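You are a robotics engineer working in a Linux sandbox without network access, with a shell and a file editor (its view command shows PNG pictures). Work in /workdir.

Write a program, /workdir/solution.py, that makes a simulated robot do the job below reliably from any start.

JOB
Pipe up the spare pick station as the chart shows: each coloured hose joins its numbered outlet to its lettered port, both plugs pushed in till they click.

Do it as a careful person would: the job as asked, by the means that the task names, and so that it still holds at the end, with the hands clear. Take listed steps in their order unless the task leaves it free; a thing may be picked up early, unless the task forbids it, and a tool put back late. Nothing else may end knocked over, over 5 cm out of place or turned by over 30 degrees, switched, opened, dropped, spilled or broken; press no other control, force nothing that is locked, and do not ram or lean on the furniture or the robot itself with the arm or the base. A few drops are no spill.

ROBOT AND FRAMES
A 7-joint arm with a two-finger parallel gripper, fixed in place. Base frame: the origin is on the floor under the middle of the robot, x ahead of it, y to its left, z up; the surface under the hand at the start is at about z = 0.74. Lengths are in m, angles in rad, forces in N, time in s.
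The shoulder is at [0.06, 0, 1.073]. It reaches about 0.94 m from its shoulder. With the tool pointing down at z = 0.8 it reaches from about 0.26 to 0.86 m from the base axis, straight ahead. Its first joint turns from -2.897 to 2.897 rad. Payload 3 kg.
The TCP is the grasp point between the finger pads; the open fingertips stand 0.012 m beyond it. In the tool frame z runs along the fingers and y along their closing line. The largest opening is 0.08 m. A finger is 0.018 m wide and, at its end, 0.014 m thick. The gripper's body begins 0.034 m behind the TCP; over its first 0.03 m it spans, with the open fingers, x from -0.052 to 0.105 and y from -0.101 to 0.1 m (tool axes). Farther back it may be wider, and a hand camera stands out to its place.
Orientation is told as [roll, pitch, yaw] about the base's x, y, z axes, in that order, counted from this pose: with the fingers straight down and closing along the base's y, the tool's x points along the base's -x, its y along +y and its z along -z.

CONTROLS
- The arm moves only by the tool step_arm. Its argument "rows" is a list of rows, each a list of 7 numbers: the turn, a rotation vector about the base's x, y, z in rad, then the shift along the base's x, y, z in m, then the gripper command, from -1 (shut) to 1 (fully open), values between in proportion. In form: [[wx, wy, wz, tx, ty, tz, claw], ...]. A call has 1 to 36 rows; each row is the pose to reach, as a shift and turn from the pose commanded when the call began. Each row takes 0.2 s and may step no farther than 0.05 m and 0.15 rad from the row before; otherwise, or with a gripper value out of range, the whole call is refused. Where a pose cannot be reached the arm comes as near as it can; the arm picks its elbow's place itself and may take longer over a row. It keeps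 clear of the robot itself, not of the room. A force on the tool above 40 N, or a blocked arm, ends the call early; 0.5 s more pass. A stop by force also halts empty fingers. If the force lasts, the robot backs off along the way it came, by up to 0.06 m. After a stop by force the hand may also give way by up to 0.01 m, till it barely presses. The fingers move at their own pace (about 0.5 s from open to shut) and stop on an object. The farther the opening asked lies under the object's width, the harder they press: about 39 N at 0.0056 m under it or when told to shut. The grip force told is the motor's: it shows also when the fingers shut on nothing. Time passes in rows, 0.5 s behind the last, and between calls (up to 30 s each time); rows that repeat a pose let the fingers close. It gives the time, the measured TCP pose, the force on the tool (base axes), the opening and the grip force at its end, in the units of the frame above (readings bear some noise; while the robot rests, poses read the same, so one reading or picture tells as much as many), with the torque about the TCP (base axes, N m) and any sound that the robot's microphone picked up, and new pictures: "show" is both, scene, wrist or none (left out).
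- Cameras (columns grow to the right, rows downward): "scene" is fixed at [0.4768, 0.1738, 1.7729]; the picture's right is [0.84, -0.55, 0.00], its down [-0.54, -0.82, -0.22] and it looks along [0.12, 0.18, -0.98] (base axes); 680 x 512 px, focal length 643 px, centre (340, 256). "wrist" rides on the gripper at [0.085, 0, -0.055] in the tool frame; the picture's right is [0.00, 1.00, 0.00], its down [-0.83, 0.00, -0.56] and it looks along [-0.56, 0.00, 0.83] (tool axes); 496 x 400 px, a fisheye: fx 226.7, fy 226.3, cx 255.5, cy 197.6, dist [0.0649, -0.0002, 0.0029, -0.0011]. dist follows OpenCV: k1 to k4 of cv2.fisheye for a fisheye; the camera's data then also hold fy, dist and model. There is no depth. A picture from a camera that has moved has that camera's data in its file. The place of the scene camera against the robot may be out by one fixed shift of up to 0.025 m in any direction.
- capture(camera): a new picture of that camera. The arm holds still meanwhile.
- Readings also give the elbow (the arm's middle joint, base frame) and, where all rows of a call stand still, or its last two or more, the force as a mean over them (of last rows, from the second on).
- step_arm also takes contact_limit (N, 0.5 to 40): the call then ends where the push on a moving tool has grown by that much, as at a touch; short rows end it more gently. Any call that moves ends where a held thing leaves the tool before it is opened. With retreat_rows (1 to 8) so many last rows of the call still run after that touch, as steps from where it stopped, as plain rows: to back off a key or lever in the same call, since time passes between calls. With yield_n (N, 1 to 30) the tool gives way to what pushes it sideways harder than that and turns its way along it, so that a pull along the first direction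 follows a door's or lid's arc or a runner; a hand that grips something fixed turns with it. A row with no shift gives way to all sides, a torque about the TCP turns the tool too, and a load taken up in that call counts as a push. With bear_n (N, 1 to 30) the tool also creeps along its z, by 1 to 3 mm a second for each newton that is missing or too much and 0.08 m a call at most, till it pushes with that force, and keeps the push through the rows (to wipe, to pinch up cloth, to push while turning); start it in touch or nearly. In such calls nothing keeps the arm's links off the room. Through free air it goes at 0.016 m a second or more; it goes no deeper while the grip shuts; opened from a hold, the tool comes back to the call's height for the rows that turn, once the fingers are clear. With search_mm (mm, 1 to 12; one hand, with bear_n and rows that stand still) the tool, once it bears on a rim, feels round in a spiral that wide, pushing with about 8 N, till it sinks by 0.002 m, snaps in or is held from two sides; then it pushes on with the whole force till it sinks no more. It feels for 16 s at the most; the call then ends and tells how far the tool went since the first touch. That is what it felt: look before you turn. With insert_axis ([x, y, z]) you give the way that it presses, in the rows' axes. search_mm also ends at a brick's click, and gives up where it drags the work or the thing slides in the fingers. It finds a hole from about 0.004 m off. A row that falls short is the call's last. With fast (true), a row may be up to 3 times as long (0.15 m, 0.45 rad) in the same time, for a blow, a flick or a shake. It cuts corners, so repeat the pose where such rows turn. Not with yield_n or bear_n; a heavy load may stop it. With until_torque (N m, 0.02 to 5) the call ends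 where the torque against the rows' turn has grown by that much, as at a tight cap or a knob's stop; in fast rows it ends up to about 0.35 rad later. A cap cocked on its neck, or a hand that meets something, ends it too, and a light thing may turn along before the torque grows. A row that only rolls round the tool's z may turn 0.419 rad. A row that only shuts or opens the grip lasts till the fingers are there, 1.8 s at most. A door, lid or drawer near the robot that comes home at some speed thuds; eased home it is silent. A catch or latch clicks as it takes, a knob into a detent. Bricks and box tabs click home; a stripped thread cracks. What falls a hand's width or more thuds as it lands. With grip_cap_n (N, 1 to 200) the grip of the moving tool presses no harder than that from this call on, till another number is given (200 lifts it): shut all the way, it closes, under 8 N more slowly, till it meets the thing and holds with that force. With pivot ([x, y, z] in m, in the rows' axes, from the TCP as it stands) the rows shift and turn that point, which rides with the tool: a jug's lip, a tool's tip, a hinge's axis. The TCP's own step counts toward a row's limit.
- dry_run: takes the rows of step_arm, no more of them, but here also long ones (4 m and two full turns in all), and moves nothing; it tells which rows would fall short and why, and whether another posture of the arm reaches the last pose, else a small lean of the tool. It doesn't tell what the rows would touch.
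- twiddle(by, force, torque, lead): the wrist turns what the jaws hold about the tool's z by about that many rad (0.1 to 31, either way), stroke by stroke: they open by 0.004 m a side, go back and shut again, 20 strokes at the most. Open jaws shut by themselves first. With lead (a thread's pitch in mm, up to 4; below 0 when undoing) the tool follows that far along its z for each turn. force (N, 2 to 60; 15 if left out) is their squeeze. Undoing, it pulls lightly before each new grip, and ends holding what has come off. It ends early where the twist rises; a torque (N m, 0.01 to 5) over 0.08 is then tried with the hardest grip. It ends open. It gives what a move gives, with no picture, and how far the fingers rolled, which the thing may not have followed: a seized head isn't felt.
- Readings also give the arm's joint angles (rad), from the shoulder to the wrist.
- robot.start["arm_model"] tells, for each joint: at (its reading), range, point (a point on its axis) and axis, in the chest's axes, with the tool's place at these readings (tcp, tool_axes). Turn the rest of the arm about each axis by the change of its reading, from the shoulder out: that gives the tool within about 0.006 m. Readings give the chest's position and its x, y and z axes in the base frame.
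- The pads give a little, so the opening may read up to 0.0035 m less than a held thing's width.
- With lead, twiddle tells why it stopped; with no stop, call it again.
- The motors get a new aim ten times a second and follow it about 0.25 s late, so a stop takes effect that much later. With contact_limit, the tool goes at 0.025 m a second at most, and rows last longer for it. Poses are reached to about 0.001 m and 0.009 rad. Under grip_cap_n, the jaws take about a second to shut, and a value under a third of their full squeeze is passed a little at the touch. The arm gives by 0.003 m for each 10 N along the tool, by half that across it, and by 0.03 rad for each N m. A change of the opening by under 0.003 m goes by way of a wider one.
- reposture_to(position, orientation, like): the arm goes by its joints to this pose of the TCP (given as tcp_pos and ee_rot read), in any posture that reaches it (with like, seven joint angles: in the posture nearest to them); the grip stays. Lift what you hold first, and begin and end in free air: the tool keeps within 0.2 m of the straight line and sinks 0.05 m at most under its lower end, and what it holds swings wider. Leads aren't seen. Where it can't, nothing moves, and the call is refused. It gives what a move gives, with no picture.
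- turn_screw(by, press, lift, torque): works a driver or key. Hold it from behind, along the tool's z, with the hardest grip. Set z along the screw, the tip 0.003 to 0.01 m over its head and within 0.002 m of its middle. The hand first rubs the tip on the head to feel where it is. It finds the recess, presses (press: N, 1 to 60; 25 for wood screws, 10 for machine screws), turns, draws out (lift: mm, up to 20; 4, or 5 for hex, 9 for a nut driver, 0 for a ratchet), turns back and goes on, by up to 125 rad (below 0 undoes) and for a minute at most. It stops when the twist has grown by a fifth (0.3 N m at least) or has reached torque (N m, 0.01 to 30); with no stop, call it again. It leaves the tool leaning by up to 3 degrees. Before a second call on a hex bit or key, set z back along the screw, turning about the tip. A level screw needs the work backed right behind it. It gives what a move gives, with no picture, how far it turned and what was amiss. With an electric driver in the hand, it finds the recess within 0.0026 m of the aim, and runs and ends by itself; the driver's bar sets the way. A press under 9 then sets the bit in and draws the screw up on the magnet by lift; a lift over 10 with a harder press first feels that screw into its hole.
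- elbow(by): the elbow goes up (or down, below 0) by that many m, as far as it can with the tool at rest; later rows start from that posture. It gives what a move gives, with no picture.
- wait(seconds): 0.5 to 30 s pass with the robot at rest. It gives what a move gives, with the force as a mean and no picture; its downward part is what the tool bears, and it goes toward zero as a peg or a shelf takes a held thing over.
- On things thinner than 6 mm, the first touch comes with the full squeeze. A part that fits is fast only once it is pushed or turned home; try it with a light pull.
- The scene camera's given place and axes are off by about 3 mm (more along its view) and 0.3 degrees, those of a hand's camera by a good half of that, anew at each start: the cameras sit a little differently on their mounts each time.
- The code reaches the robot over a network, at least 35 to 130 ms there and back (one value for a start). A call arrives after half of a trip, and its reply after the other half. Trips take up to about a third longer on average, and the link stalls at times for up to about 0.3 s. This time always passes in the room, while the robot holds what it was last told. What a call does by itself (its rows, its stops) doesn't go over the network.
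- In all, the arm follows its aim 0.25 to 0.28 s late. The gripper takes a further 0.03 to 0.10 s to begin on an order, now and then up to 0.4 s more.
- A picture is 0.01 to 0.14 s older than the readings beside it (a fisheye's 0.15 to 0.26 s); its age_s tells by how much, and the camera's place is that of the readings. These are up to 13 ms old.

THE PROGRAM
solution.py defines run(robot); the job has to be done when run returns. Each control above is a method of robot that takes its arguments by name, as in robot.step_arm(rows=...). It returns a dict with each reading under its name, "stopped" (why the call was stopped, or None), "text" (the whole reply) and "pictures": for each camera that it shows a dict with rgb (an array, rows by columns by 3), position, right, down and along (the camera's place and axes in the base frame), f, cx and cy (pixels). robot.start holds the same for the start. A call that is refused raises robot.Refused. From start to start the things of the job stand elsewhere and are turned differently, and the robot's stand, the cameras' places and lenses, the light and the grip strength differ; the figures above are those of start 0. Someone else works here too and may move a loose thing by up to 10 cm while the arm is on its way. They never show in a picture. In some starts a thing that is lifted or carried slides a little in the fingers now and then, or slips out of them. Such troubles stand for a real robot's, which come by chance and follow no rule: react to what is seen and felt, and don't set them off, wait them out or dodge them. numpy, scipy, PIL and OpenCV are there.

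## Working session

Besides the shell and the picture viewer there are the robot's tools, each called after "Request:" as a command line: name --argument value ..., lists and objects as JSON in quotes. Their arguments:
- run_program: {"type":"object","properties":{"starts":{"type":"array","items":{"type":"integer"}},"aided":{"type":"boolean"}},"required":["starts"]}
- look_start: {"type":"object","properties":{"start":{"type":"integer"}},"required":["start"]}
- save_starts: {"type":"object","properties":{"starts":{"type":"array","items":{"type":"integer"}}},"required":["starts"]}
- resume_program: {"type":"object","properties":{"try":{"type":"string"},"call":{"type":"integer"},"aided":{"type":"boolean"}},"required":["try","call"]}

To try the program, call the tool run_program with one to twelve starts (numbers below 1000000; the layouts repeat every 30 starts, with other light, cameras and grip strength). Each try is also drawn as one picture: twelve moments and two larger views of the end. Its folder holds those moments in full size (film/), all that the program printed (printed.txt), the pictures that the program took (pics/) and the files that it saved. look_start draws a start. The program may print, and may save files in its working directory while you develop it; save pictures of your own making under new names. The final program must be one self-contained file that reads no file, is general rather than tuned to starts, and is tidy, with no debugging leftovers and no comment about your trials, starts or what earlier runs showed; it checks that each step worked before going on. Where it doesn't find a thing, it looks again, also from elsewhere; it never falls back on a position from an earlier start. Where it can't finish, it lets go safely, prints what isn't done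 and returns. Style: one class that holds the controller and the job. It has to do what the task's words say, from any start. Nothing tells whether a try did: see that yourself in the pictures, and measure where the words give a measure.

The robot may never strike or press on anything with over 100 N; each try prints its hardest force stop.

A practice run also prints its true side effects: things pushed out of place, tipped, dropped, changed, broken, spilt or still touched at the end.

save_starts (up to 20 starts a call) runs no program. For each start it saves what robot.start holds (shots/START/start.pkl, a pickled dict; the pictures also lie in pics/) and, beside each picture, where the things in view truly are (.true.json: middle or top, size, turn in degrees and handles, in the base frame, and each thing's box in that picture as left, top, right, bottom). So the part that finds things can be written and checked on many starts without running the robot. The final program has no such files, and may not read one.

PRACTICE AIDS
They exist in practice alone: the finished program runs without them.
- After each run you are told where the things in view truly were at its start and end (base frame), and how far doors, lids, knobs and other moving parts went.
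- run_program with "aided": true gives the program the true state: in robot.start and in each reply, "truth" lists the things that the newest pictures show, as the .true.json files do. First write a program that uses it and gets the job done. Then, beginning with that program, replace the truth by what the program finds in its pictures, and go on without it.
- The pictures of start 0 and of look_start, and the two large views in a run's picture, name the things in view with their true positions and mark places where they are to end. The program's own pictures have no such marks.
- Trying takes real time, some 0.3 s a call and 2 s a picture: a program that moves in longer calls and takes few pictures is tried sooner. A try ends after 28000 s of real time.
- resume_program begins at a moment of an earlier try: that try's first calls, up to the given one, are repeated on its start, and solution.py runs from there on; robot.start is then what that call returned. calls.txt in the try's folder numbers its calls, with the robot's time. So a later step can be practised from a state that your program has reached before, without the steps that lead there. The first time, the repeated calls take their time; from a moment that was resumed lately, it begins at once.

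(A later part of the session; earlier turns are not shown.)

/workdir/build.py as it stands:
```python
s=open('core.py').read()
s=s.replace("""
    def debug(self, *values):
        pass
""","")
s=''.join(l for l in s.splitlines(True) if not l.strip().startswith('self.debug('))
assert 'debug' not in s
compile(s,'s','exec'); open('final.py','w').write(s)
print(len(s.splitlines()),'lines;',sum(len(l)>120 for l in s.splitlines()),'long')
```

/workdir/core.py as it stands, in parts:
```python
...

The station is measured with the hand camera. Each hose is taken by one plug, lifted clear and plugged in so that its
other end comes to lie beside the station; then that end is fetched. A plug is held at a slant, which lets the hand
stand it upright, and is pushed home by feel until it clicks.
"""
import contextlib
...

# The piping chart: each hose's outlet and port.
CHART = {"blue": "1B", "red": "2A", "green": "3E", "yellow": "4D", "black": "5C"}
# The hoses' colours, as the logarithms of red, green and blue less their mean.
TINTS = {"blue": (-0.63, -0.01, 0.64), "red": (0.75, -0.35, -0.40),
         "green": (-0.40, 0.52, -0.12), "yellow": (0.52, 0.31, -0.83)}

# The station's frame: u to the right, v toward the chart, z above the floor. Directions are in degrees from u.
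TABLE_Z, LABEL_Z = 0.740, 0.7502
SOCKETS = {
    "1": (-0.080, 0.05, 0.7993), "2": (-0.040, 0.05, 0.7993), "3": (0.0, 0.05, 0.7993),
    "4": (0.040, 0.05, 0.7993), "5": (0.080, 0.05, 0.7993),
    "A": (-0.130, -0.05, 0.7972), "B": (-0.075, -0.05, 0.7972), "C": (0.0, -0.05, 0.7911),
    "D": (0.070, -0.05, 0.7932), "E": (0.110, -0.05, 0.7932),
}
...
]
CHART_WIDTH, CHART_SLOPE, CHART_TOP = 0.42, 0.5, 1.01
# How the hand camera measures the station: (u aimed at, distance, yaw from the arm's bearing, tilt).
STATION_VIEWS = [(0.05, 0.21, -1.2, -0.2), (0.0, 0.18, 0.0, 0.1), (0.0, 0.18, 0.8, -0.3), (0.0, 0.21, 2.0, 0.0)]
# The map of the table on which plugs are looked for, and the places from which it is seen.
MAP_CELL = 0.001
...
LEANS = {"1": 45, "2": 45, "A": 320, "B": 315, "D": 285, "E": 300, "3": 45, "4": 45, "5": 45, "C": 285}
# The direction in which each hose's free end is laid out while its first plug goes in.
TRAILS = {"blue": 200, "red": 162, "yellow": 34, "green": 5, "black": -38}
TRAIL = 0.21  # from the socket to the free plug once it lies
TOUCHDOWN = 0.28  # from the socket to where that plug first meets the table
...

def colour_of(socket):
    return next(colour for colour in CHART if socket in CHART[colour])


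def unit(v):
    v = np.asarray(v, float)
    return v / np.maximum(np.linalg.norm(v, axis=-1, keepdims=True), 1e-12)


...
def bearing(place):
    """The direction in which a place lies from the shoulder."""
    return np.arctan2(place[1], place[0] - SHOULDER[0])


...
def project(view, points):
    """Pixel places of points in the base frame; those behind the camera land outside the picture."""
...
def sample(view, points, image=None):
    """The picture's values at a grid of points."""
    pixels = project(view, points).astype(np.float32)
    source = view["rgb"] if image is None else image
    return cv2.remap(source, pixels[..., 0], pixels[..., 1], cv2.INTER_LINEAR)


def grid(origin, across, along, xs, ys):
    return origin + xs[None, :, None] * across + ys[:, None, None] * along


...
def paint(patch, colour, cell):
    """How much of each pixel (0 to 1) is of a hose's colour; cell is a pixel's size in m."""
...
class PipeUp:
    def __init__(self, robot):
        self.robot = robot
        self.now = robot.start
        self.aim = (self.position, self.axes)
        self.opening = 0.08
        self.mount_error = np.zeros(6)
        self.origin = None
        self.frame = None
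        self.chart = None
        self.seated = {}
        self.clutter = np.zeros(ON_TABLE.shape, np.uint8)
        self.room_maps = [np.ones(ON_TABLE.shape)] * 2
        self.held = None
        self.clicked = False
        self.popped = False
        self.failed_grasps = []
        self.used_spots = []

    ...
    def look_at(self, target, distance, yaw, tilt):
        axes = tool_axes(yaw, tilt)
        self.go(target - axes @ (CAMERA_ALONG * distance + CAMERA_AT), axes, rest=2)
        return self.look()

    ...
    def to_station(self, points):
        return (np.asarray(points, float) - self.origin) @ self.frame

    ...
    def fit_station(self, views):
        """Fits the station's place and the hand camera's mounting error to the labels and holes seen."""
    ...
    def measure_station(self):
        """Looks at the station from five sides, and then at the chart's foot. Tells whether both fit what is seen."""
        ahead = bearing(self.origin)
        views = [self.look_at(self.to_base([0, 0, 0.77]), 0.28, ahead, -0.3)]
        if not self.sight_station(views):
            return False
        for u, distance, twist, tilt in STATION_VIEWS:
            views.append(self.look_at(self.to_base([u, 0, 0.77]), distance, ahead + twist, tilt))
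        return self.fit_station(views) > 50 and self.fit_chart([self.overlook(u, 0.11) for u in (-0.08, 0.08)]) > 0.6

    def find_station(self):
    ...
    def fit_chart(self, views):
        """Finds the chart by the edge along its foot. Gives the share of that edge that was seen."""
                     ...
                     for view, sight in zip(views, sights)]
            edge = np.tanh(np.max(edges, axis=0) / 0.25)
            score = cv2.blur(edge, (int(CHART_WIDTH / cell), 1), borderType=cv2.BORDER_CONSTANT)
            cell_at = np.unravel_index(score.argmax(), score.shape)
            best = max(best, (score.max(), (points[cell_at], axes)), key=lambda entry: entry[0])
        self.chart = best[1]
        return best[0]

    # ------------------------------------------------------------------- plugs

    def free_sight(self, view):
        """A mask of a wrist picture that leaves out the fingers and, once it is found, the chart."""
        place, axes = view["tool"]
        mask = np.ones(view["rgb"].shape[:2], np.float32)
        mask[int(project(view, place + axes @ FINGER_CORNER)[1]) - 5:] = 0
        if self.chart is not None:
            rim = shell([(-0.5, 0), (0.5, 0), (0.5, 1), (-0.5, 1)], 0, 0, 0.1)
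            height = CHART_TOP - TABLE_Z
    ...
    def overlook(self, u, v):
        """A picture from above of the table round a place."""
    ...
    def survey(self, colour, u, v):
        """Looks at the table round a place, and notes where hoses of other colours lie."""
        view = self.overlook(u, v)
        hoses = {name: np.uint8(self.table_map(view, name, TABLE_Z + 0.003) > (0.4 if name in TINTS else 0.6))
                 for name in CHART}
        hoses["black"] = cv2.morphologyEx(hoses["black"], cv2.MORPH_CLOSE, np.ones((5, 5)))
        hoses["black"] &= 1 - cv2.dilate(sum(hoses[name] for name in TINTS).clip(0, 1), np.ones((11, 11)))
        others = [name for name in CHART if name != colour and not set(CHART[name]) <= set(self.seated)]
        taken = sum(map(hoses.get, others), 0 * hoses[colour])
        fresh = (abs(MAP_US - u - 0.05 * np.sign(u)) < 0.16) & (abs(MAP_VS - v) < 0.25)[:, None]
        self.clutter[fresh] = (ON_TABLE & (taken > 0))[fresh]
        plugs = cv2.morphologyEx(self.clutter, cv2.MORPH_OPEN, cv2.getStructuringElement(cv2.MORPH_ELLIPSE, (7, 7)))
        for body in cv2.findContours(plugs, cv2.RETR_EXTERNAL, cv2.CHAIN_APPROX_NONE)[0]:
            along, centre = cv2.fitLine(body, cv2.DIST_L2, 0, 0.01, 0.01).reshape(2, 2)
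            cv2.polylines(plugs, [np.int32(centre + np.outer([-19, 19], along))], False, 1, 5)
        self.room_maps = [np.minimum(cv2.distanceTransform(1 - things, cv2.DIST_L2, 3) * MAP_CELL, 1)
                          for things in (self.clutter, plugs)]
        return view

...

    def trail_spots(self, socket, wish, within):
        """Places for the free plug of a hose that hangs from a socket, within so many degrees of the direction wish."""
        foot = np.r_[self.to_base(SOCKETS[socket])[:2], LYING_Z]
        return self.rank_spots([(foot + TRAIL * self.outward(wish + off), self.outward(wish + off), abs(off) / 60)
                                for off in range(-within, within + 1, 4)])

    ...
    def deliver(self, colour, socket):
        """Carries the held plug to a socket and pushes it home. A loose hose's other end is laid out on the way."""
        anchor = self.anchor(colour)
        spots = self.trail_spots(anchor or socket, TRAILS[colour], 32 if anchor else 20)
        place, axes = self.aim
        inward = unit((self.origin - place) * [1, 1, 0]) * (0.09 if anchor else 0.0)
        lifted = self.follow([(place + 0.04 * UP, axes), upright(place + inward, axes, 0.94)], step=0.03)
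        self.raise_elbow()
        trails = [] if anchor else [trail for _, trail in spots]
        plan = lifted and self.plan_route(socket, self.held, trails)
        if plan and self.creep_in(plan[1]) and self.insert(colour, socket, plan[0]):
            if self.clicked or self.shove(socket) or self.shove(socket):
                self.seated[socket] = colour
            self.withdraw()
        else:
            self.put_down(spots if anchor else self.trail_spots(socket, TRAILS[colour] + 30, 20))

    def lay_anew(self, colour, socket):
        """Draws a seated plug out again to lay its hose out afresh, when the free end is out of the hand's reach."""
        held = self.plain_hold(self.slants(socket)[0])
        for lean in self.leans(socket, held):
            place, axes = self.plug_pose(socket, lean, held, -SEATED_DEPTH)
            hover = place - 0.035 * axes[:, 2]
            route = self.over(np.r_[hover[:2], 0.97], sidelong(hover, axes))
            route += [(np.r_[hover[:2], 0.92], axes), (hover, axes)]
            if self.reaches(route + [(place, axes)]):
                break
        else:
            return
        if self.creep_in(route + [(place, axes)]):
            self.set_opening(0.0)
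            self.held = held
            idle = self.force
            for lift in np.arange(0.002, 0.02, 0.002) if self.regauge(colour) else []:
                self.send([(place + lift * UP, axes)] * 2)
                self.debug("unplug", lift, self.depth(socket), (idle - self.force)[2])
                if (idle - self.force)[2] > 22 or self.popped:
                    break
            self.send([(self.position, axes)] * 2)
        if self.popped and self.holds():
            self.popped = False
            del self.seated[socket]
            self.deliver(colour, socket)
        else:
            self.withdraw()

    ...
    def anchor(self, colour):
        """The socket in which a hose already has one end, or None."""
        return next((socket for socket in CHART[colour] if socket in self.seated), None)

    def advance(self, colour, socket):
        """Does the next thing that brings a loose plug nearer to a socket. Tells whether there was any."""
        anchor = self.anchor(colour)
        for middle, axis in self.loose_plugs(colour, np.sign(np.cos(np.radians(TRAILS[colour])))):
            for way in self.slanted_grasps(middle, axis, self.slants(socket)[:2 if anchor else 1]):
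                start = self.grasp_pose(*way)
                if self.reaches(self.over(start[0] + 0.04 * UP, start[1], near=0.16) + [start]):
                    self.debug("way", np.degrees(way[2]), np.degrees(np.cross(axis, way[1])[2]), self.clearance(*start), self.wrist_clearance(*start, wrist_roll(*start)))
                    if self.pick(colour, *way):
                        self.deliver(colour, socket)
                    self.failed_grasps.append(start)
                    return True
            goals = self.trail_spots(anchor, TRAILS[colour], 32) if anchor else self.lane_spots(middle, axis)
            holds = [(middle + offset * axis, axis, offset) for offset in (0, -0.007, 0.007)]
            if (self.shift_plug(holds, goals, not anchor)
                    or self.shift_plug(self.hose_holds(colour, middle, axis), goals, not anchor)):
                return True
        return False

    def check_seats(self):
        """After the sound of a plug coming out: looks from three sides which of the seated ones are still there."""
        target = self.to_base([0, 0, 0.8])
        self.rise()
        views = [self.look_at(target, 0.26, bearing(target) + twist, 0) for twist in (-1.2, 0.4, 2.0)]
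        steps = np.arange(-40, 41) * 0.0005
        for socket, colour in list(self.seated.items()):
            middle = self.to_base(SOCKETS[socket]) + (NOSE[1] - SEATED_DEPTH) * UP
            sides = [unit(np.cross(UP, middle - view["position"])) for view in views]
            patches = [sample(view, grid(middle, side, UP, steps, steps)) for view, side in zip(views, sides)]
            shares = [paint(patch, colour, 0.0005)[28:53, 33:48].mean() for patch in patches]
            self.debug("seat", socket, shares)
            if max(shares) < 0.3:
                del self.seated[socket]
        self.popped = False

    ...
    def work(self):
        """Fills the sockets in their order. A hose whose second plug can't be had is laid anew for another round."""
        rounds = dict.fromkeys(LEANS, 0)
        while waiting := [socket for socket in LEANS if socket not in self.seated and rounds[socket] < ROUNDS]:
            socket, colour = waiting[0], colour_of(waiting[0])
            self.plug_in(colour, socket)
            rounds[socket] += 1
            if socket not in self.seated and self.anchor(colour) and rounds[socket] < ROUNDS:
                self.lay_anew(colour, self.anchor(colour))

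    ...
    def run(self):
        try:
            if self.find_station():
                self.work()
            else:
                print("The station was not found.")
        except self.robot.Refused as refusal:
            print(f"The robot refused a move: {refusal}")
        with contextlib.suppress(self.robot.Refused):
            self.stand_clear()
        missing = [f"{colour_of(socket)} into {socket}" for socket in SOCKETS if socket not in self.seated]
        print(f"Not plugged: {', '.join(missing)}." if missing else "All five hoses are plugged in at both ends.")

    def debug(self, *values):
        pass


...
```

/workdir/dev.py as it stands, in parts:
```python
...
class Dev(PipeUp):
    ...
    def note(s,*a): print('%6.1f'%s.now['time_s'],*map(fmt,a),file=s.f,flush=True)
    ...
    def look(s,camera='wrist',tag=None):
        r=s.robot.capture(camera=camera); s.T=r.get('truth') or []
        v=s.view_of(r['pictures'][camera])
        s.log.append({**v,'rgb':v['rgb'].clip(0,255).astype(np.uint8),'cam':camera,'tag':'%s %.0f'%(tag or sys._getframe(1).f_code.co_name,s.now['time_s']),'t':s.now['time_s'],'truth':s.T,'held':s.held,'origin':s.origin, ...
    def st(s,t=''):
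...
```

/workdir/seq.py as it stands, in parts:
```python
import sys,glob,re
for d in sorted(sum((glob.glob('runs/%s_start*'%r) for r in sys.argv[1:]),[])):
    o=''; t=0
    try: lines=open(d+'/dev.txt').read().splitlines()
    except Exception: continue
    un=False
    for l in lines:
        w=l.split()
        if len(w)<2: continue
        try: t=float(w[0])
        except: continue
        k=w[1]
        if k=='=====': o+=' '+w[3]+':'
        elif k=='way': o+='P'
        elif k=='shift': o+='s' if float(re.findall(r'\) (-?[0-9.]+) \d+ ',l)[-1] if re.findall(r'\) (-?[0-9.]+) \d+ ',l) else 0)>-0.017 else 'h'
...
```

```bash
cd /workdir && cp final.py final_v14.py && cat > t_rd.py <<'EOF'
import pickle,sys,glob
from core import *
class Fake:
    start={'tcp_pos':[0,0,0],'ee_rot':[0,0,0]}
def load(d):
    L=pickle.load(open(d+'/log.pkl','rb'))
    V=[dict(v,rgb=v['rgb'].astype(np.float32)) for v in L if v['tag'].startswith('overlook')][:2]
    p=PipeUp(Fake); p.origin,p.frame=V[0]['origin'],V[0]['frame']
    sc=p.fit_chart(V)
    return p,V,sc,L
if __name__=='__main__':
    rows=[]
    for d in sys.argv[1:]:
        p,V,sc,L=load('runs/'+d)
        foot,A=p.chart; up=unit(A@[0,CHART_SLOPE,1])
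        G=grid(foot,A[:,0],up,np.arange(-0.24,0.24,0.001),np.arange(0.33,-0.02,-0.001))
        rows.append(np.hstack([sample(v,G) for v in V]+[cv2.resize(V[0]['rgb'],(434,350))]))
        print(d,sc,p.to_station(foot))
    cv2.imwrite('v/b.png',np.vstack(rows).clip(0,255).astype(np.uint8)[...,::-1])
EOF
python3 t_rd.py 043_start151 043_start127 040_start122
```

```text
043_start151 0.9398261 [0.00961316 0.24048199 0.74      ]
043_start127 0.9760075 [0.08403889 0.26426779 0.74      ]
040_start122 0.9747792 [-0.02661286  0.25917514  0.74      ]
```

View /workdir/v/b.png

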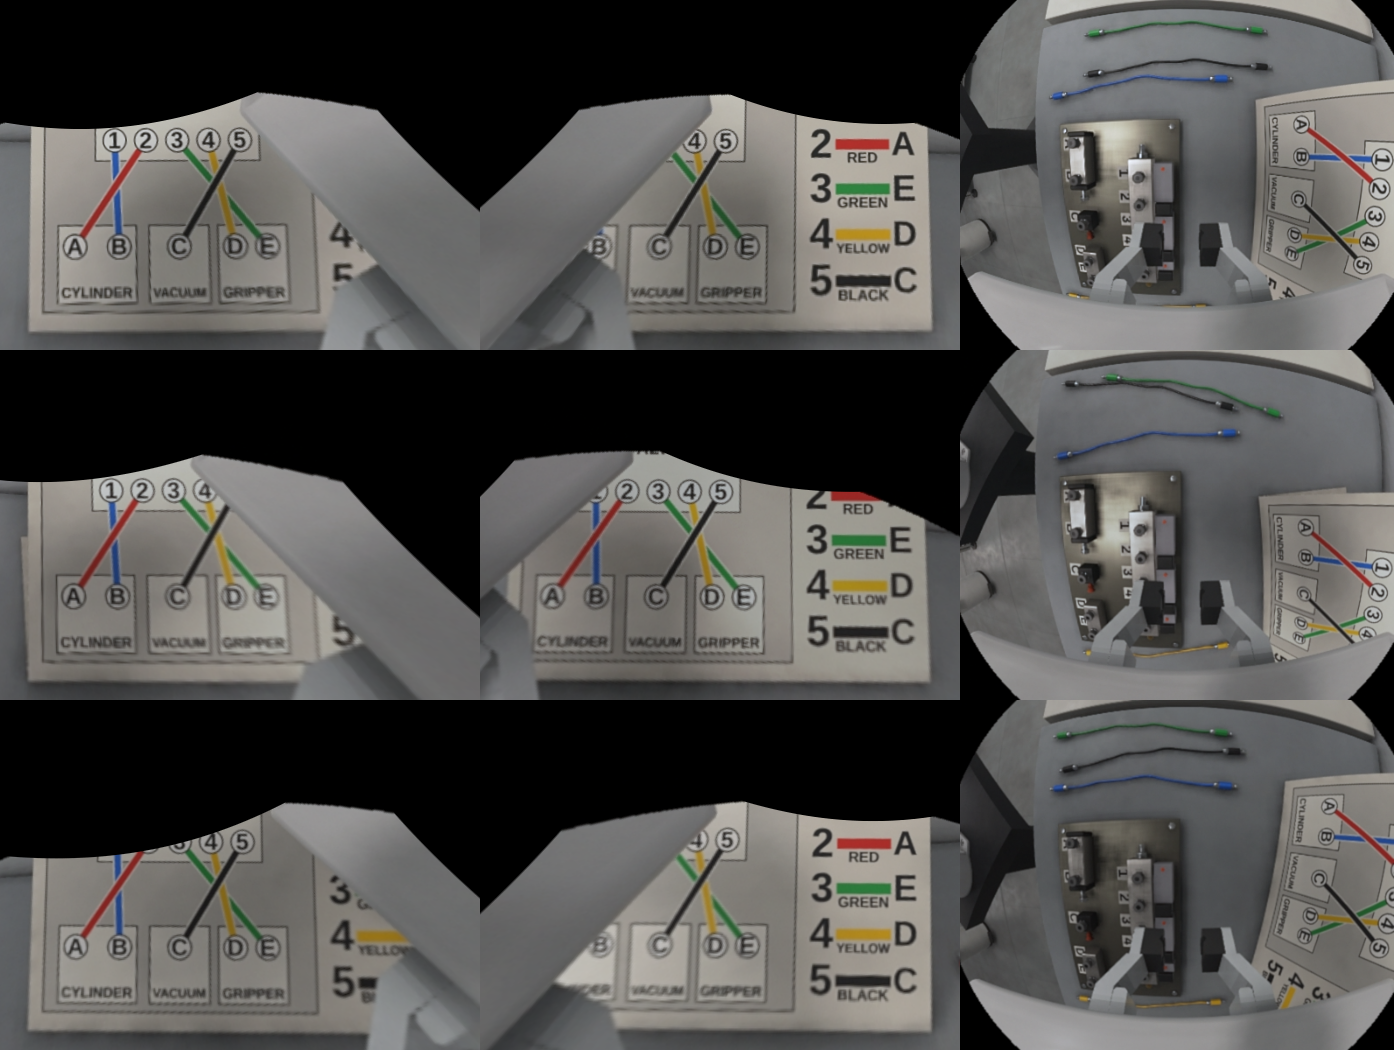

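```bash
cd /workdir && python3 - <<'EOF'
s = open('core.py').read()
def sub(old, new, n=1):
    global s
    assert s.count(old) == n, (s.count(old), old)
    s = s.replace(old, new)
def between(a, b):
    return s[s.index(a):s.index(b)]
sub('''The station is measured with the hand camera. Each hose is taken by one plug, lifted clear and plugged in so that its
other end comes to lie beside the station; then that end is fetched. A plug is held at a slant, which lets the hand
stand it upright, and is pushed home by feel until it clicks.
''', '''The hand camera measures the station and reads the chart. Each hose is taken by one plug, lifted clear and plugged in
so that its other end comes to lie beside the station; then that end is fetched. A plug is held at a slant, which lets
the hand stand it upright, and is pushed home by feel until it clicks.
''')
sub(between("# The piping chart:", "# The station's frame"), '''# The hoses' colours, as the logarithms of red, green and blue less their mean.
TINTS = {"blue": (-0.63, -0.01, 0.64), "red": (0.75, -0.35, -0.40),
         "green": (-0.40, 0.52, -0.12), "yellow": (0.52, 0.31, -0.83)}
COLOURS = [*TINTS, "black"]

''')
sub('''CHART_WIDTH, CHART_SLOPE, CHART_TOP = 0.42, 0.5, 1.01
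''', '''CHART_WIDTH, CHART_SLOPE, CHART_TOP = 0.42, 0.5, 1.01
# The circles that stand for the sockets in the chart's diagram, across and up from the middle of the chart's foot.
CIRCLES = {name: (0.8 * u - 0.062, 0.190 if name.isdigit() else 0.084) for name, (u, _, _) in SOCKETS.items()}
''')
sub('''# The direction in which each hose's free end is laid out while its first plug goes in.
TRAILS = {"blue": 200, "red": 162, "yellow": 34, "green": 5, "black": -38}
''', '''# The direction in which a hose's free end is laid out from the socket that takes its first plug.
TRAILS = {"1": 200, "2": 162, "3": 5, "4": 34, "5": -38, "A": 162, "B": 200, "C": -38, "D": 34, "E": 5}
''')
sub(between("def colour_of(", "def unit("), "")
sub('''        self.chart = None
        self.seated = {}
''', '''        self.chart = None
        self.piping = {}
        self.seated = {}
''')
sub('''        """Looks at the station from five sides, and then at the chart's foot. Tells whether both fit what is seen."""
''', '''        """Looks at the station from five sides, and then at the chart. Tells whether both were made out."""
''')
sub('''        return self.fit_station(views) > 50 and self.fit_chart([self.overlook(u, 0.11) for u in (-0.08, 0.08)]) > 0.6
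''', '''        if self.fit_station(views) <= 50:
            return False
        views = [self.overlook(u, 0.11) for u in (-0.08, 0.08)]
        return self.fit_chart(views) > 0.6 and (self.read_chart(views) or self.read_chart([*views, self.face_chart()]))
''')
sub('''    # ------------------------------------------------------------------- plugs
''', '''    def on_chart(self, spots):
        """The base frame's points for spots on the chart, given across and up from the middle of its foot."""
        foot, axes = self.chart
        return foot + np.asarray(spots) @ [axes[:, 0], unit(axes @ [0, CHART_SLOPE, 1])]

    def face_chart(self):
        """A picture of the chart's diagram from the front."""
        middle = self.on_chart(np.mean(list(CIRCLES.values()), axis=0))
        return self.look_at(middle, 0.32, bearing(middle), 0.1)

    def read_chart(self, views):
        """Follows the coloured lines of the chart's diagram. Tells whether they join five outlets to five ports."""
        aside = np.linspace((-0.006, 0), (0.006, 0), 7)[:, None]
        lines = {outlet + port: self.on_chart(np.linspace(CIRCLES[outlet], CIRCLES[port], 40)[6:-6] + aside)
                 for outlet in "12345" for port in "ABCDE"}
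        piping = {}
        for colour in COLOURS:
            covers = [np.float32(paint(view["rgb"], colour, 0.001)) for view in views]
            shares = {ends: np.max([sample(view, points, cover) for view, cover in zip(views, covers)], axis=0)
                      .mean(1).max() for ends, points in lines.items()}
            second, best = sorted(shares, key=shares.get)[-2:]
            self.debug("chart", colour, best, shares[best], second, shares[second])
            if shares[best] > max(0.3, 1.2 * shares[second]):
                piping.update(dict.fromkeys(best, colour))
        self.piping = piping if len(piping) == len(SOCKETS) else {}
        return bool(self.piping)

    # ------------------------------------------------------------------- plugs
''')
sub('''                 for name in CHART}
''', '''                 for name in COLOURS}
''')
sub('''        others = [name for name in CHART if name != colour and not set(CHART[name]) <= set(self.seated)]
''', '''        others = {name for socket, name in self.piping.items() if name != colour and socket not in self.seated}
''')
sub('''self.trail_spots(anchor or socket, TRAILS[colour], 32 if anchor else 20)''', '''self.trail_spots(anchor or socket, 32 if anchor else 20)''')
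sub('''self.trail_spots(socket, TRAILS[colour] + 30, 20)''', '''self.trail_spots(socket, 20, swing=30)''')
sub('''self.trail_spots(anchor, TRAILS[colour], 32)''', '''self.trail_spots(anchor, 32)''')
sub('''    def trail_spots(self, socket, wish, within):
        """Places for the free plug of a hose that hangs from a socket, within so many degrees of the direction wish."""
''', '''    def trail_spots(self, socket, within, swing=0):
        """Places for the free plug of a hose that hangs from a socket, within so many degrees of its swung trail."""
        wish = TRAILS[socket] + swing
''')
sub('''np.radians(TRAILS[colour])''', '''np.radians(TRAILS[anchor or socket])''')
sub('''next((socket for socket in CHART[colour] if socket in self.seated), None)''', '''next((socket for socket in self.seated if self.piping[socket] == colour), None)''')
sub('''waiting[0], colour_of(waiting[0])''', '''waiting[0], self.piping[waiting[0]]''')
sub('''                print("The station was not found.")''', '''                print("The station and its chart could not be made out.")''')
sub('''        missing = [f"{colour_of(socket)} into {socket}" for socket in SOCKETS if socket not in self.seated]
        print(f"Not plugged: {', '.join(missing)}." if missing else "All five hoses are plugged in at both ends.")
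''', '''        missing = ", ".join(socket for socket in SOCKETS if socket not in self.seated)
        print(f"Not done: no plug is seated in {missing}." if missing else "All five hoses are plugged in as charted.")
''')
open('core.py','w').write(s)
EOF
grep -n "CHART\b" core.py; python3 build.py; cat > t_rd2.py <<'EOF'
from t_rd import *
from multiprocessing import Pool
def one(d):
    try: p,V,sc,L=load(d)
    except Exception as e: return None
    out=[]; p.debug=lambda *a: out.append(a[1:])
    ok=p.read_chart(V)
    return d,ok,''.join(o[1] for o in out),[(o[2],o[4]) for o in out]
R=[r for r in Pool(6).map(one,sorted(glob.glob('runs/03[14-9]_*')+glob.glob('runs/04[023]_*'))) if r]
print(len(R),sum(r[1] for r in R),set(r[2] for r in R))
S=np.array([r[3] for r in R]); print('best min',S[:,:,0].min(0).round(2),'median',np.median(S[:,:,0],0).round(2),'second max',S[:,:,1].max(0).round(2),'ratio min',(S[:,:,0]/S[:,:,1]).min(0).round(2))
for r in R:
    if not r[1] or r[2]!='1B2A3E4D5C': print(r[0],r[2],np.round(r[3],2).tolist())
EOF
time python3 t_rd2.py
```

```text
1287 lines; 0 long
102 102 {'1B2A3E4D5C'}
best min [0.5  0.75 0.54 0.72 0.97] median [0.72 1.   0.68 0.81 1.  ] second max [0.28 0.35 0.33 0.37 0.46] ratio min [2.   2.31 1.92 2.23 2.19]
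real	0m53.924s
user	1m37.885s
sys	0m6.857s
```

```bash
cd /workdir && python3 - <<'EOF'
s = open('core.py').read()
def sub(old, new, n=1):
    global s
    assert s.count(old) == n, (s.count(old), old)
    s = s.replace(old, new)
sub("self.seated = {}", "self.seated = set()")
sub("self.seated[socket] = colour", "self.seated.add(socket)")
sub("del self.seated[socket]", "self.seated.remove(socket)", 2)
sub("for socket, colour in list(self.seated.items()):", "for socket in sorted(self.seated):")
sub("shares = [paint(patch, colour, 0.0005)[28:53, 33:48].mean() for patch in patches]", "shares = [paint(patch, self.piping[socket], 0.0005)[28:53, 33:48].mean() for patch in patches]")
sub('''            shares = {ends: np.max([sample(view, points, cover) for view, cover in zip(views, covers)], axis=0)
                      .mean(1).max() for ends, points in lines.items()}
''', '''            shares = {}
            for ends, points in lines.items():
                seen = np.max([sample(view, points, cover) for view, cover in zip(views, covers)], axis=0)
                shares[ends] = seen.mean(1).max()
''')
open('core.py','w').write(s)
d = open('dev.py').read()
d = d.replace("'seated':dict(s.seated)", "'seated':{k:s.piping[k] for k in s.seated}")
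d += '''    def read_chart(s,views):
        r=super().read_chart(views)
        if len(views)==2 and FACE: return False
        if FACE: s.note('face alone'); super().read_chart(views[2:]); r=super().read_chart(views)
        return r
FACE=True
'''
open('dev.py','w').write(d)
EOF
python3 build.py; cat > t_rd3.py <<'EOF'
from t_rd import *
import itertools
rng=np.random.default_rng(0)
RGB={'blue':(35,80,165),'red':(165,40,35),'green':(35,110,55),'yellow':(190,150,35),'black':(30,30,30)}
p=PipeUp(Fake); p.chart=(np.zeros(3),np.eye(3)); up=unit([0,CHART_SLOPE,1]); right=np.array([1.,0,0]); along=np.cross(right,-up)
view={'position':p.on_chart([-0.06,0.14])-0.3*along,'axes':np.array([right,-up,along]),'focal':np.array([300.,300]),'centre':np.array([200.,150]),'dist':None}
ok=wrong=none=0
for ports in itertools.permutations('ABCDE'):
    cols=rng.permutation(COLOURS); img=np.full((300,400,3),150,np.uint8); want={}
    for o,q,c in zip('12345',ports,cols):
        a,b=[tuple(np.int32(project(view,p.on_chart(np.add(CIRCLES[k],rng.normal(0,.001,2))))).tolist()) for k in (o,q)]
        cv2.line(img,a,b,(200,200,200),10,cv2.LINE_AA); cv2.line(img,a,b,RGB[c],6,cv2.LINE_AA); want[o]=want[q]=c
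    for k in CIRCLES: cv2.circle(img,tuple(np.int32(project(view,p.on_chart(CIRCLES[k]))).tolist()),11,(200,200,200),-1)
    r=p.read_chart([{**view,'rgb':cv2.GaussianBlur(img.astype(np.float32),(0,0),1)}])
    ok+=r and p.piping==want; wrong+=r and p.piping!=want; none+=not r
print(ok,wrong,none)
EOF
python3 t_rd3.py
```

```text
1289 lines; 0 long
119 0 1
```

Request:
run_program --starts '[132,158,180,155]' --aided true

```text
start 132: the program ran to its end; ended at 837 s after 527 calls; force stops 1, the hardest at 40 N; side effects: none; picture: runs/044_start132/film.png
truly, at the start (base frame, m): blue air hose middle [0.255, 0.399, 0.743]; blue hose plug middle [0.358, 0.497, 0.746], turned -44.0 degrees; blue hose plug middle [0.159, 0.295, 0.746], turned -45.0 degrees; red air hose middle [0.69, 0.089, 0.743]; red hose plug middle [0.811, 0.163, 0.746], turned -61.0 degrees; red hose plug middle [0.564, 0.024, 0.746], turned -61.0 degrees; green air hose middle [0.255, 0.517, 0.743]; green hose plug middle [0.348, 0.624, 0.746], turned -39.0 degrees; green hose plug middle [0.169, 0.404, 0.746], turned -39.0 degrees; yellow air hose middle [0.591, 0.123, 0.743]; yellow hose plug middle [0.685, 0.229, 0.746], turned -44.0 degrees; yellow hose plug middle [0.49, 0.024, 0.746], turned -44.0 degrees; black air hose middle [0.237, 0.439, 0.743]; black hose plug middle [0.333, 0.543, 0.746], turned -41.0 degrees; black hose plug middle [0.148, 0.329, 0.746], turned -41.0 degrees
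truly, at the end (base frame, m): blue air hose middle [0.34, 0.273, 0.88]; blue hose plug middle [0.317, 0.238, 0.806], turned -136.0 degrees; blue hose plug middle [0.383, 0.313, 0.808], turned 113.0 degrees; red air hose middle [0.323, 0.284, 0.825]; red hose plug middle [0.278, 0.278, 0.806], turned -105.0 degrees; red hose plug middle [0.412, 0.285, 0.808], turned 113.0 degrees; green air hose middle [0.426, 0.187, 0.867]; green hose plug middle [0.44, 0.257, 0.808], turned 18.0 degrees; green hose plug middle [0.448, 0.109, 0.803], turned 8.0 degrees; yellow air hose middle [0.448, 0.195, 0.877]; yellow hose plug middle [0.468, 0.229, 0.808], turned -66.0 degrees; yellow hose plug middle [0.42, 0.137, 0.802], turned -7.0 degrees; black air hose middle [0.426, 0.177, 0.871]; black hose plug middle [0.37, 0.187, 0.8], turned 124.0 degrees; black hose plug middle [0.496, 0.2, 0.809], turned 113.0 degrees
All five hoses are plugged in as charted.

start 158: the program ran to its end; ended at 799 s after 507 calls; force stops 0; side effects: none; picture: runs/044_start158/film.png
truly, at the start (base frame, m): blue air hose middle [0.334, 0.316, 0.743]; blue hose plug middle [0.436, 0.415, 0.746], turned -44.0 degrees; blue hose plug middle [0.24, 0.211, 0.746], turned -44.0 degrees; red air hose middle [0.716, -0.065, 0.743]; red hose plug middle [0.796, 0.051, 0.746], turned -37.0 degrees; red hose plug middle [0.627, -0.176, 0.746], turned -37.0 degrees; green air hose middle [0.284, 0.419, 0.743]; green hose plug middle [0.397, 0.504, 0.746], turned -51.0 degrees; green hose plug middle [0.177, 0.326, 0.746], turned -51.0 degrees; yellow air hose middle [0.63, 0.035, 0.743]; yellow hose plug middle [0.721, 0.144, 0.746], turned -41.0 degrees; yellow hose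 plug middle [0.533, -0.068, 0.746], turned -41.0 degrees; black air hose middle [0.295, 0.366, 0.743]; black hose plug middle [0.403, 0.458, 0.746], turned -47.0 degrees; black hose plug middle [0.194, 0.267, 0.746], turned -48.0 degrees; piping chart middle [0.693, 0.431, 0.873], turned -37.0 degrees
truly, at the end (base frame, m): blue air hose middle [0.393, 0.224, 0.862]; blue hose plug middle [0.387, 0.168, 0.806], turned -126.0 degrees; blue hose plug middle [0.454, 0.243, 0.808], turned 112.0 degrees; red air hose middle [0.411, 0.218, 0.877]; red hose plug middle [0.483, 0.214, 0.808], turned -68.0 degrees; red hose plug middle [0.349, 0.207, 0.806], turned 52.0 degrees; green air hose middle [0.484, 0.112, 0.844]; green hose plug middle [0.511, 0.186, 0.809], turned 22.0 degrees; green hose plug middle [0.518, 0.038, 0.802], turned 7.0 degrees; yellow air hose middle [0.519, 0.125, 0.877]; yellow hose plug middle [0.539, 0.158, 0.808], turned -66.0 degrees; yellow hose plug middle [0.49, 0.066, 0.802], turned -6.0 degrees; black air hose middle [0.506, 0.096, 0.842]; black hose plug middle [0.441, 0.116, 0.8], turned 126.0 degrees; black hose plug middle [0.567, 0.129, 0.809], turned 112.0 degrees
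All five hoses are plugged in as charted.

start 180: the program ran to its end; ended at 842 s after 598 calls; force stops 0; side effects: none; picture: runs/044_start180/film.png
truly, at the start (base frame, m): blue air hose middle [0.406, 0.483, 0.745]; blue hose plug middle [0.499, 0.589, 0.746], turned -42.0 degrees; blue hose plug middle [0.332, 0.363, 0.746], turned -29.0 degrees; red air hose middle [0.821, 0.116, 0.743]; red hose plug middle [0.902, 0.232, 0.746], turned -37.0 degrees; red hose plug middle [0.733, 0.005, 0.746], turned -37.0 degrees; green air hose middle [0.384, 0.62, 0.743]; green hose plug middle [0.488, 0.716, 0.746], turned -45.0 degrees; green hose plug middle [0.287, 0.517, 0.746], turned -45.0 degrees; yellow air hose middle [0.749, 0.232, 0.743]; yellow hose plug middle [0.816, 0.357, 0.746], turned -30.0 degrees; yellow hose plug middle [0.673, 0.112, 0.746], turned -30.0 degrees; black air hose middle [0.459, 0.516, 0.743]; black hose plug middle [0.593, 0.562, 0.746], turned -67.0 degrees; black hose plug middle [0.326, 0.466, 0.746], turned -71.0 degrees
truly, at the end (base frame, m): blue air hose middle [0.51, 0.392, 0.873]; blue hose plug middle [0.494, 0.345, 0.806], turned -110.0 degrees; blue hose plug middle [0.56, 0.419, 0.808], turned 101.0 degrees; red air hose middle [0.513, 0.4, 0.873]; red hose plug middle [0.454, 0.384, 0.806], turned -154.0 degrees; red hose plug middle [0.589, 0.391, 0.808], turned 103.0 degrees; green air hose middle [0.594, 0.296, 0.844]; green hose plug middle [0.617, 0.363, 0.808], turned -54.0 degrees; green hose plug middle [0.624, 0.214, 0.802], turned 8.0 degrees; yellow air hose middle [0.6, 0.315, 0.848]; yellow hose plug middle [0.646, 0.334, 0.809], turned -69.0 degrees; yellow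 hose plug middle [0.596, 0.243, 0.803], turned -9.0 degrees; black air hose middle [0.608, 0.315, 0.871]; black hose plug middle [0.547, 0.292, 0.8], turned 128.0 degrees; black hose plug middle [0.674, 0.306, 0.808], turned 80.0 degrees
All five hoses are plugged in as charted.

start 155: the program ran to its end; ended at 837 s after 550 calls; force stops 0; side effects: none; picture: runs/044_start155/film.png
truly, at the start (base frame, m): blue air hose middle [0.345, 0.383, 0.743]; blue hose plug middle [0.463, 0.462, 0.746], turned -54.0 degrees; blue hose plug middle [0.233, 0.297, 0.746], turned -54.0 degrees; red air hose middle [0.648, 0.07, 0.743]; red hose plug middle [0.691, 0.204, 0.746], turned -23.0 degrees; red hose plug middle [0.597, -0.062, 0.746], turned -21.0 degrees; green air hose middle [0.263, 0.497, 0.743]; green hose plug middle [0.364, 0.597, 0.746], turned -43.0 degrees; green hose plug middle [0.169, 0.391, 0.746], turned -43.0 degrees; yellow air hose middle [0.676, 0.046, 0.744]; yellow hose plug middle [0.783, 0.132, 0.746], turned -41.0 degrees; yellow hose plug middle [0.544, 0.008, 0.746], turned -81.0 degrees; black air hose middle [0.254, 0.413, 0.743]; black hose plug middle [0.374, 0.488, 0.746], turned -56.0 degrees; black hose plug middle [0.14, 0.33, 0.746], turned -56.0 degrees; piping chart middle [0.676, 0.468, 0.873], turned -39.0 degrees
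truly, at the end (base frame, m): blue air hose middle [0.357, 0.262, 0.852]; blue hose plug middle [0.352, 0.204, 0.806], turned -111.0 degrees; blue hose plug middle [0.419, 0.278, 0.809], turned 112.0 degrees; red air hose middle [0.38, 0.264, 0.873]; red hose plug middle [0.313, 0.243, 0.806], turned -119.0 degrees; red hose plug middle [0.448, 0.25, 0.808], turned 113.0 degrees; green air hose middle [0.464, 0.147, 0.83]; green hose plug middle [0.477, 0.221, 0.808], turned -24.0 degrees; green hose plug middle [0.483, 0.072, 0.802], turned 6.0 degrees; yellow air hose middle [0.491, 0.127, 0.829]; yellow hose plug middle [0.504, 0.193, 0.808], turned -24.0 degrees; yellow hose plug middle [0.455, 0.101, 0.803], turned -101.0 degrees; black air hose middle [0.462, 0.146, 0.872]; black hose plug middle [0.406, 0.151, 0.8], turned 152.0 degrees; black hose plug middle [0.532, 0.165, 0.808], turned 112.0 degrees
All five hoses are plugged in as charted.
```

```bash
cd /workdir && python3 seq.py 044; for s in 132 180; do grep -A5 "face alone" runs/044_start$s/dev.txt | cut -c1-80; done; grep -v " dry \| try " runs/044_start132/dev.txt | grep -B7 -A8 STOP | cut -c1-230; grep "leant\|HEARD" runs/044*/dev.txt | grep -v "snap$"
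```

```text
044 132  834  1:sPi A:sPiv! E:sPi 
044 155  833  A:sPi D:sPi E:sPi 3:hhPi 
044 158  796  1:sPi D:sPi E:sPi 3:PPi C:Prri 
044 180  839  B:hPi D:sPi E:sPi 3:sPi 4:PsPi 
  44.9 face alone
  44.9 chart blue 1B 0.6287 2B 0.1860
  44.9 chart red 2A 0.9946 3A 0.2744
  44.9 chart green 3E 0.6290 3D 0.2037
  44.9 chart yellow 4D 0.8061 5D 0.2265
  44.9 chart black 5C 0.9922 3E 0.3455
  43.1 face alone
  43.1 chart blue 1B 0.6255 2B 0.2087
  43.1 chart red 2A 0.9699 3A 0.2960
  43.1 chart green 3E 0.5929 4E 0.2222
  43.1 chart yellow 4D 0.7878 5D 0.2530
  43.1 chart black 5C 0.9950 3E 0.3031
 342.7 pull 5.1300 0.0014 None
 343.8 back 16.7100 0.0013
 345.0 eased 9.2200 0.0013
 345.0 insert A 0.0000 0.0000 in
 351.4 shove 0.0050 0.0285 [ 0.102 -1.761 17.93 ] 0.0028
 352.6    HEARD snap
 352.6 shove 0.0075 0.0267 [ 0.546 -2.363 21.95 ] 0.0028
 353.2    STOP stopped in row 1: the force on the tool passed its limit at 40 N (the readings are from after the stop); the c
 353.2    KEY ((stops so far 1, the hardest at 40 N) (stopped in row 1 the force on the tool passed its limit at 40 N (the readings))
 361.4 ===== blue B
 372.5 plugs blue -0.2400 0.0300 (([-0.273  0.019] [-0.936  0.352]))
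 376.9 measure blue | err [-0.2  0.3 -5.3] yaw -22.2 z 0.7467 pitch 0.0 lk 0.76 | err [ 0.4  0.6 -0.8] yaw -21.8 z 0.7520 pitch -19.6 lk 0.96
 376.9 ways (0.5400 0.9100 0.8700 1.1100 1.3000 0.8000 1.2000 1.0400 1.1800 1.3000)
 376.9 way 51.0000 0.0000 0.0480 0.1410
 383.8 flat False 0.0010 [-0.06  0.06 -0.3 ]
 384.5 gauge blue -0.0011 0.7012 off -0.4 True true shift [-0.8  0.5 -0.8] w 0.0103 tilt 66
```

```bash
cd /workdir && awk '$1>333 && $1<362' runs/044_start132/calls_dev.txt | cut -c1-130; grep -v " dry \| try " runs/044_start132/dev.txt | awk '$1>300 && $1<346' | cut -c1-420; grep -h "shove" runs/04[0-4]*/dev.txt | cut -c1-100
```

```text
 333.4 5 [-0.123 -0.056  0.829] F [0.2, -0.27, 0.08] w 0.01 q [ 0.16  0.06  0.5   2.88  1.97  0.76 -2.9 ] {'contact_limit': 12}
 334.5 3 [-0.124 -0.055  0.824] F [0.91, 1.89, 1.76] w 0.01 q [ 0.16  0.09  0.5   2.86  1.98  0.76 -2.94] {}
 335.7 3 [-0.123 -0.054  0.822] F [-0.09, 0.6, 4.91] w 0.01 q [ 0.16  0.1   0.49  2.86  1.98  0.76 -2.95] {}
 336.9 3 [-0.123 -0.055  0.821] F [-0.94, 0.64, 9.07] w 0.01 q [ 0.15  0.11  0.49  2.86  1.98  0.76 -2.95] {}
 338.0 3 [-0.123 -0.055  0.819] F [-1.98, 0.69, 14.74] w 0.01 q [ 0.15  0.12  0.49  2.85  1.98  0.76 -2.96] {}
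 339.2 3 [-0.123 -0.055  0.818] F [-1.6, -1.18, 24.59] w 0.01 q [ 0.15  0.12  0.48  2.85  1.99  0.77 -2.97] {}
 340.3 3 [-0.123 -0.055  0.816] F [-3.0, -1.45, 31.13] w 0.01 q [ 0.15  0.13  0.48  2.85  1.99  0.77 -2.99] {}
 341.5 3 [-0.123 -0.055  0.817] F [2.66, -0.31, -1.3] w 0.01 q [ 0.16  0.12  0.49  2.85  2.    0.75 -2.97] {}
 342.7 3 [-0.123 -0.055  0.818] F [1.95, -2.65, -5.05] w 0.01 q [ 0.16  0.12  0.49  2.85  1.99  0.75 -2.96] {}
 343.8 3 [-0.123 -0.055  0.818] F [-1.62, -3.78, 16.79] w 0.01 q [ 0.15  0.12  0.49  2.85  1.99  0.76 -2.97] {}
 345.0 3 [-0.123 -0.055  0.818] F [-0.38, -2.45, 9.3] w 0.01 q [ 0.15  0.12  0.49  2.85  1.99  0.76 -2.97] {}
 347.3 2 [-0.123 -0.055  0.818] F [-0.18, 0.05, 0.11] w 0.0187 q [ 0.15  0.12  0.48  2.85  1.99  0.76 -2.97] {}
 348.9 5 [-0.128 -0.053  0.841] F [0.5, -0.5, 0.2] w 0.0186 q [ 0.18  0.    0.52  2.88  1.96  0.75 -2.83] {}
 350.3 3 [-0.128 -0.053  0.841] F [0.28, -1.72, 2.36] w 0.0024 q [ 0.18 -0.    0.52  2.88  1.96  0.75 -2.83] {}
 351.4 3 [-0.126 -0.052  0.84 ] F [-0.89, -3.04, 20.29] w 0.0028 q [ 0.17  0.01  0.51  2.88  1.96  0.77 -2.85] {}
 352.6 3 [-0.126 -0.052  0.839] F [-1.0, -3.78, 24.31] w 0.0028 q [ 0.17  0.02  0.51  2.88  1.97  0.77 -2.86] {}
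 353.2 2 [-0.126 -0.052  0.839] F [-0.9, -1.8, 2.9] w 0.0026 q [ 0.17  0.02  0.51  2.88  1.97  0.77 -2.86] {}
 354.8 2 [-0.126 -0.051  0.839] F [0.36, -0.92, -0.7] w 0.0185 q [ 0.17  0.02  0.51  2.88  1.97  0.77 -2.86] {}
 356.5 2 [-0.106 -0.068  0.859] F [0.13, 0.05, 0.12] w 0.0186 q [ 0.14 -0.12  0.47  2.96  1.85  0.83 -2.76] {}
 361.4 18 [-0.104 -0.068  1.001] F [-0.15, -0.03, -0.12] w 0.0186 q [ 0.11 -0.78  0.75  2.8   0.59  1.05 -1.94] {}
 316.3 flat False -0.0015 [ 0.14 -0.22  0.15]
 317.1 gauge red 0.0009 0.6930 off -0.3 True true shift [2.  0.5 1.9] w 0.0100 tilt 87
 320.8 lean 320 0 0 0.4999
 330.5 gauge red 0.0004 0.5027 off -0.3 True true shift [ 0.9 -0.   1.8] w 0.0100 tilt 8
 341.5 press 3/2.2[-1  2  2] 6/4.3[-1  0  5] 8/5.1[-1  0  9] 11/6.8[-2 -1 15] 14/7.8[-1 -2 25] 18/9.4[-1 -3 31]
 341.5 pull 1.3800 0.0006 None
 342.7 pull 5.1300 0.0014 None
 343.8 back 16.7100 0.0013
 345.0 eased 9.2200 0.0013
 345.0 insert A 0.0000 0.0000 in
 303.2 shove 0.0050 0.0272 [-1.905 -0.913 10.38 ] 0.0073
 304.4 shove 0.0075 0.0241 [-2.357 -1.014 11.87 ] 0.0073
 722.8 shove 0.0050 0.0276 [ 0.106 -0.502  9.78 ] 0.0027
 882.0 shove 0.0050 0.0280 [-0.403  0.615 11.72 ] 0.0033
 883.2 shove 0.0075 0.0275 [-0.035  0.53  16.17 ] 0.0035
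 884.4 shove 0.0100 0.0263 [ 0.332 -0.417 18.78 ] 0.0035
 885.9 shove 0.0125 0.0259 [ 0.453 -0.792 24.31 ] 0.0035
 887.1 shove 0.0150 0.0240 [-1.032  2.051 25.74 ] 0.0035
1167.9 shove 0.0050 0.0280 [-0.488  0.516 11.2  ] 0.0035
1169.1 shove 0.0075 0.0271 [-0.085  0.636 14.42 ] 0.0036
1170.3 shove 0.0100 0.0262 [-0.665  1.174 18.87 ] 0.0036
1171.6 shove 0.0125 0.0253 [-0.113  1.754 22.86 ] 0.0036
1172.8 shove 0.0150 0.0245 [-0.042  1.655 27.21 ] 0.0036
1181.3 shove 0.0050 0.0256 [-0.304  0.672  3.92 ] 0.0076
1182.5 shove 0.0075 0.0255 [-0.594  0.325  9.9  ] 0.0076
1183.8 shove 0.0100 0.0245 [-0.778  0.127 15.07 ] 0.0076
1185.0 shove 0.0125 0.0242 [-0.042 -0.028 18.92 ] 0.0076
1186.2 shove 0.0150 0.0234 [-0.339  0.424 23.5  ] 0.0077
1187.4 shove 0.0175 0.0227 [-0.566  0.269 26.52 ] 0.0077
1188.6 shove 0.0200 0.0145 [ 1.718 -6.824 14.99 ] 0.0030
1189.8 shove 0.0225 0.0136 [ 2.651 -8.351 19.49 ] 0.0030
 919.1 shove 0.0050 0.0269 [-0.29   0.063  8.52 ] 0.0018
 920.3 shove 0.0075 0.0264 [-0.552  0.056 11.78 ] 0.0018
 921.5 shove 0.0100 0.0249 [-1.316  0.692 18.11 ] 0.0018
 922.7 shove 0.0125 0.0236 [-0.171  1.739 21.69 ] 0.0018
 923.9 shove 0.0150 0.0230 [-0.659  2.284 24.7  ] 0.0017
 925.1 shove 0.0175 0.0218 [ 0.07   1.881 29.48 ] 0.0017
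 933.5 shove 0.0050 0.0236 [-3.472 -0.306  1.9  ] 0.0102
 934.6 shove 0.0075 0.0227 [-4.044 -0.624  6.59 ] 0.0102
 935.8 shove 0.0100 0.0212 [-2.884 -1.048 11.96 ] 0.0102
 937.0 shove 0.0125 0.0210 [-2.948 -1.451 14.42 ] 0.0102
 938.2 shove 0.0150 0.0178 [-3.45  -1.444 12.73 ] 0.0102
 365.1 shove 0.0050 0.0282 [-0.156 -0.467 10.49 ] 0.0030
 316.1 shove 0.0050 0.0281 [-1.08  -0.661  9.13 ] 0.0076
 317.3 shove 0.0075 0.0271 [-0.659  0.599 14.36 ] 0.0076
 318.6 shove 0.0100 0.0264 [-0.941  0.23  16.94 ] 0.0076
 319.8 shove 0.0125 0.0230 [-0.025 -1.032 13.62 ] 0.0076
 351.4 shove 0.0050 0.0285 [ 0.102 -1.761 17.93 ] 0.0028
 352.6 shove 0.0075 0.0267 [ 0.546 -2.363 21.95 ] 0.0028
```

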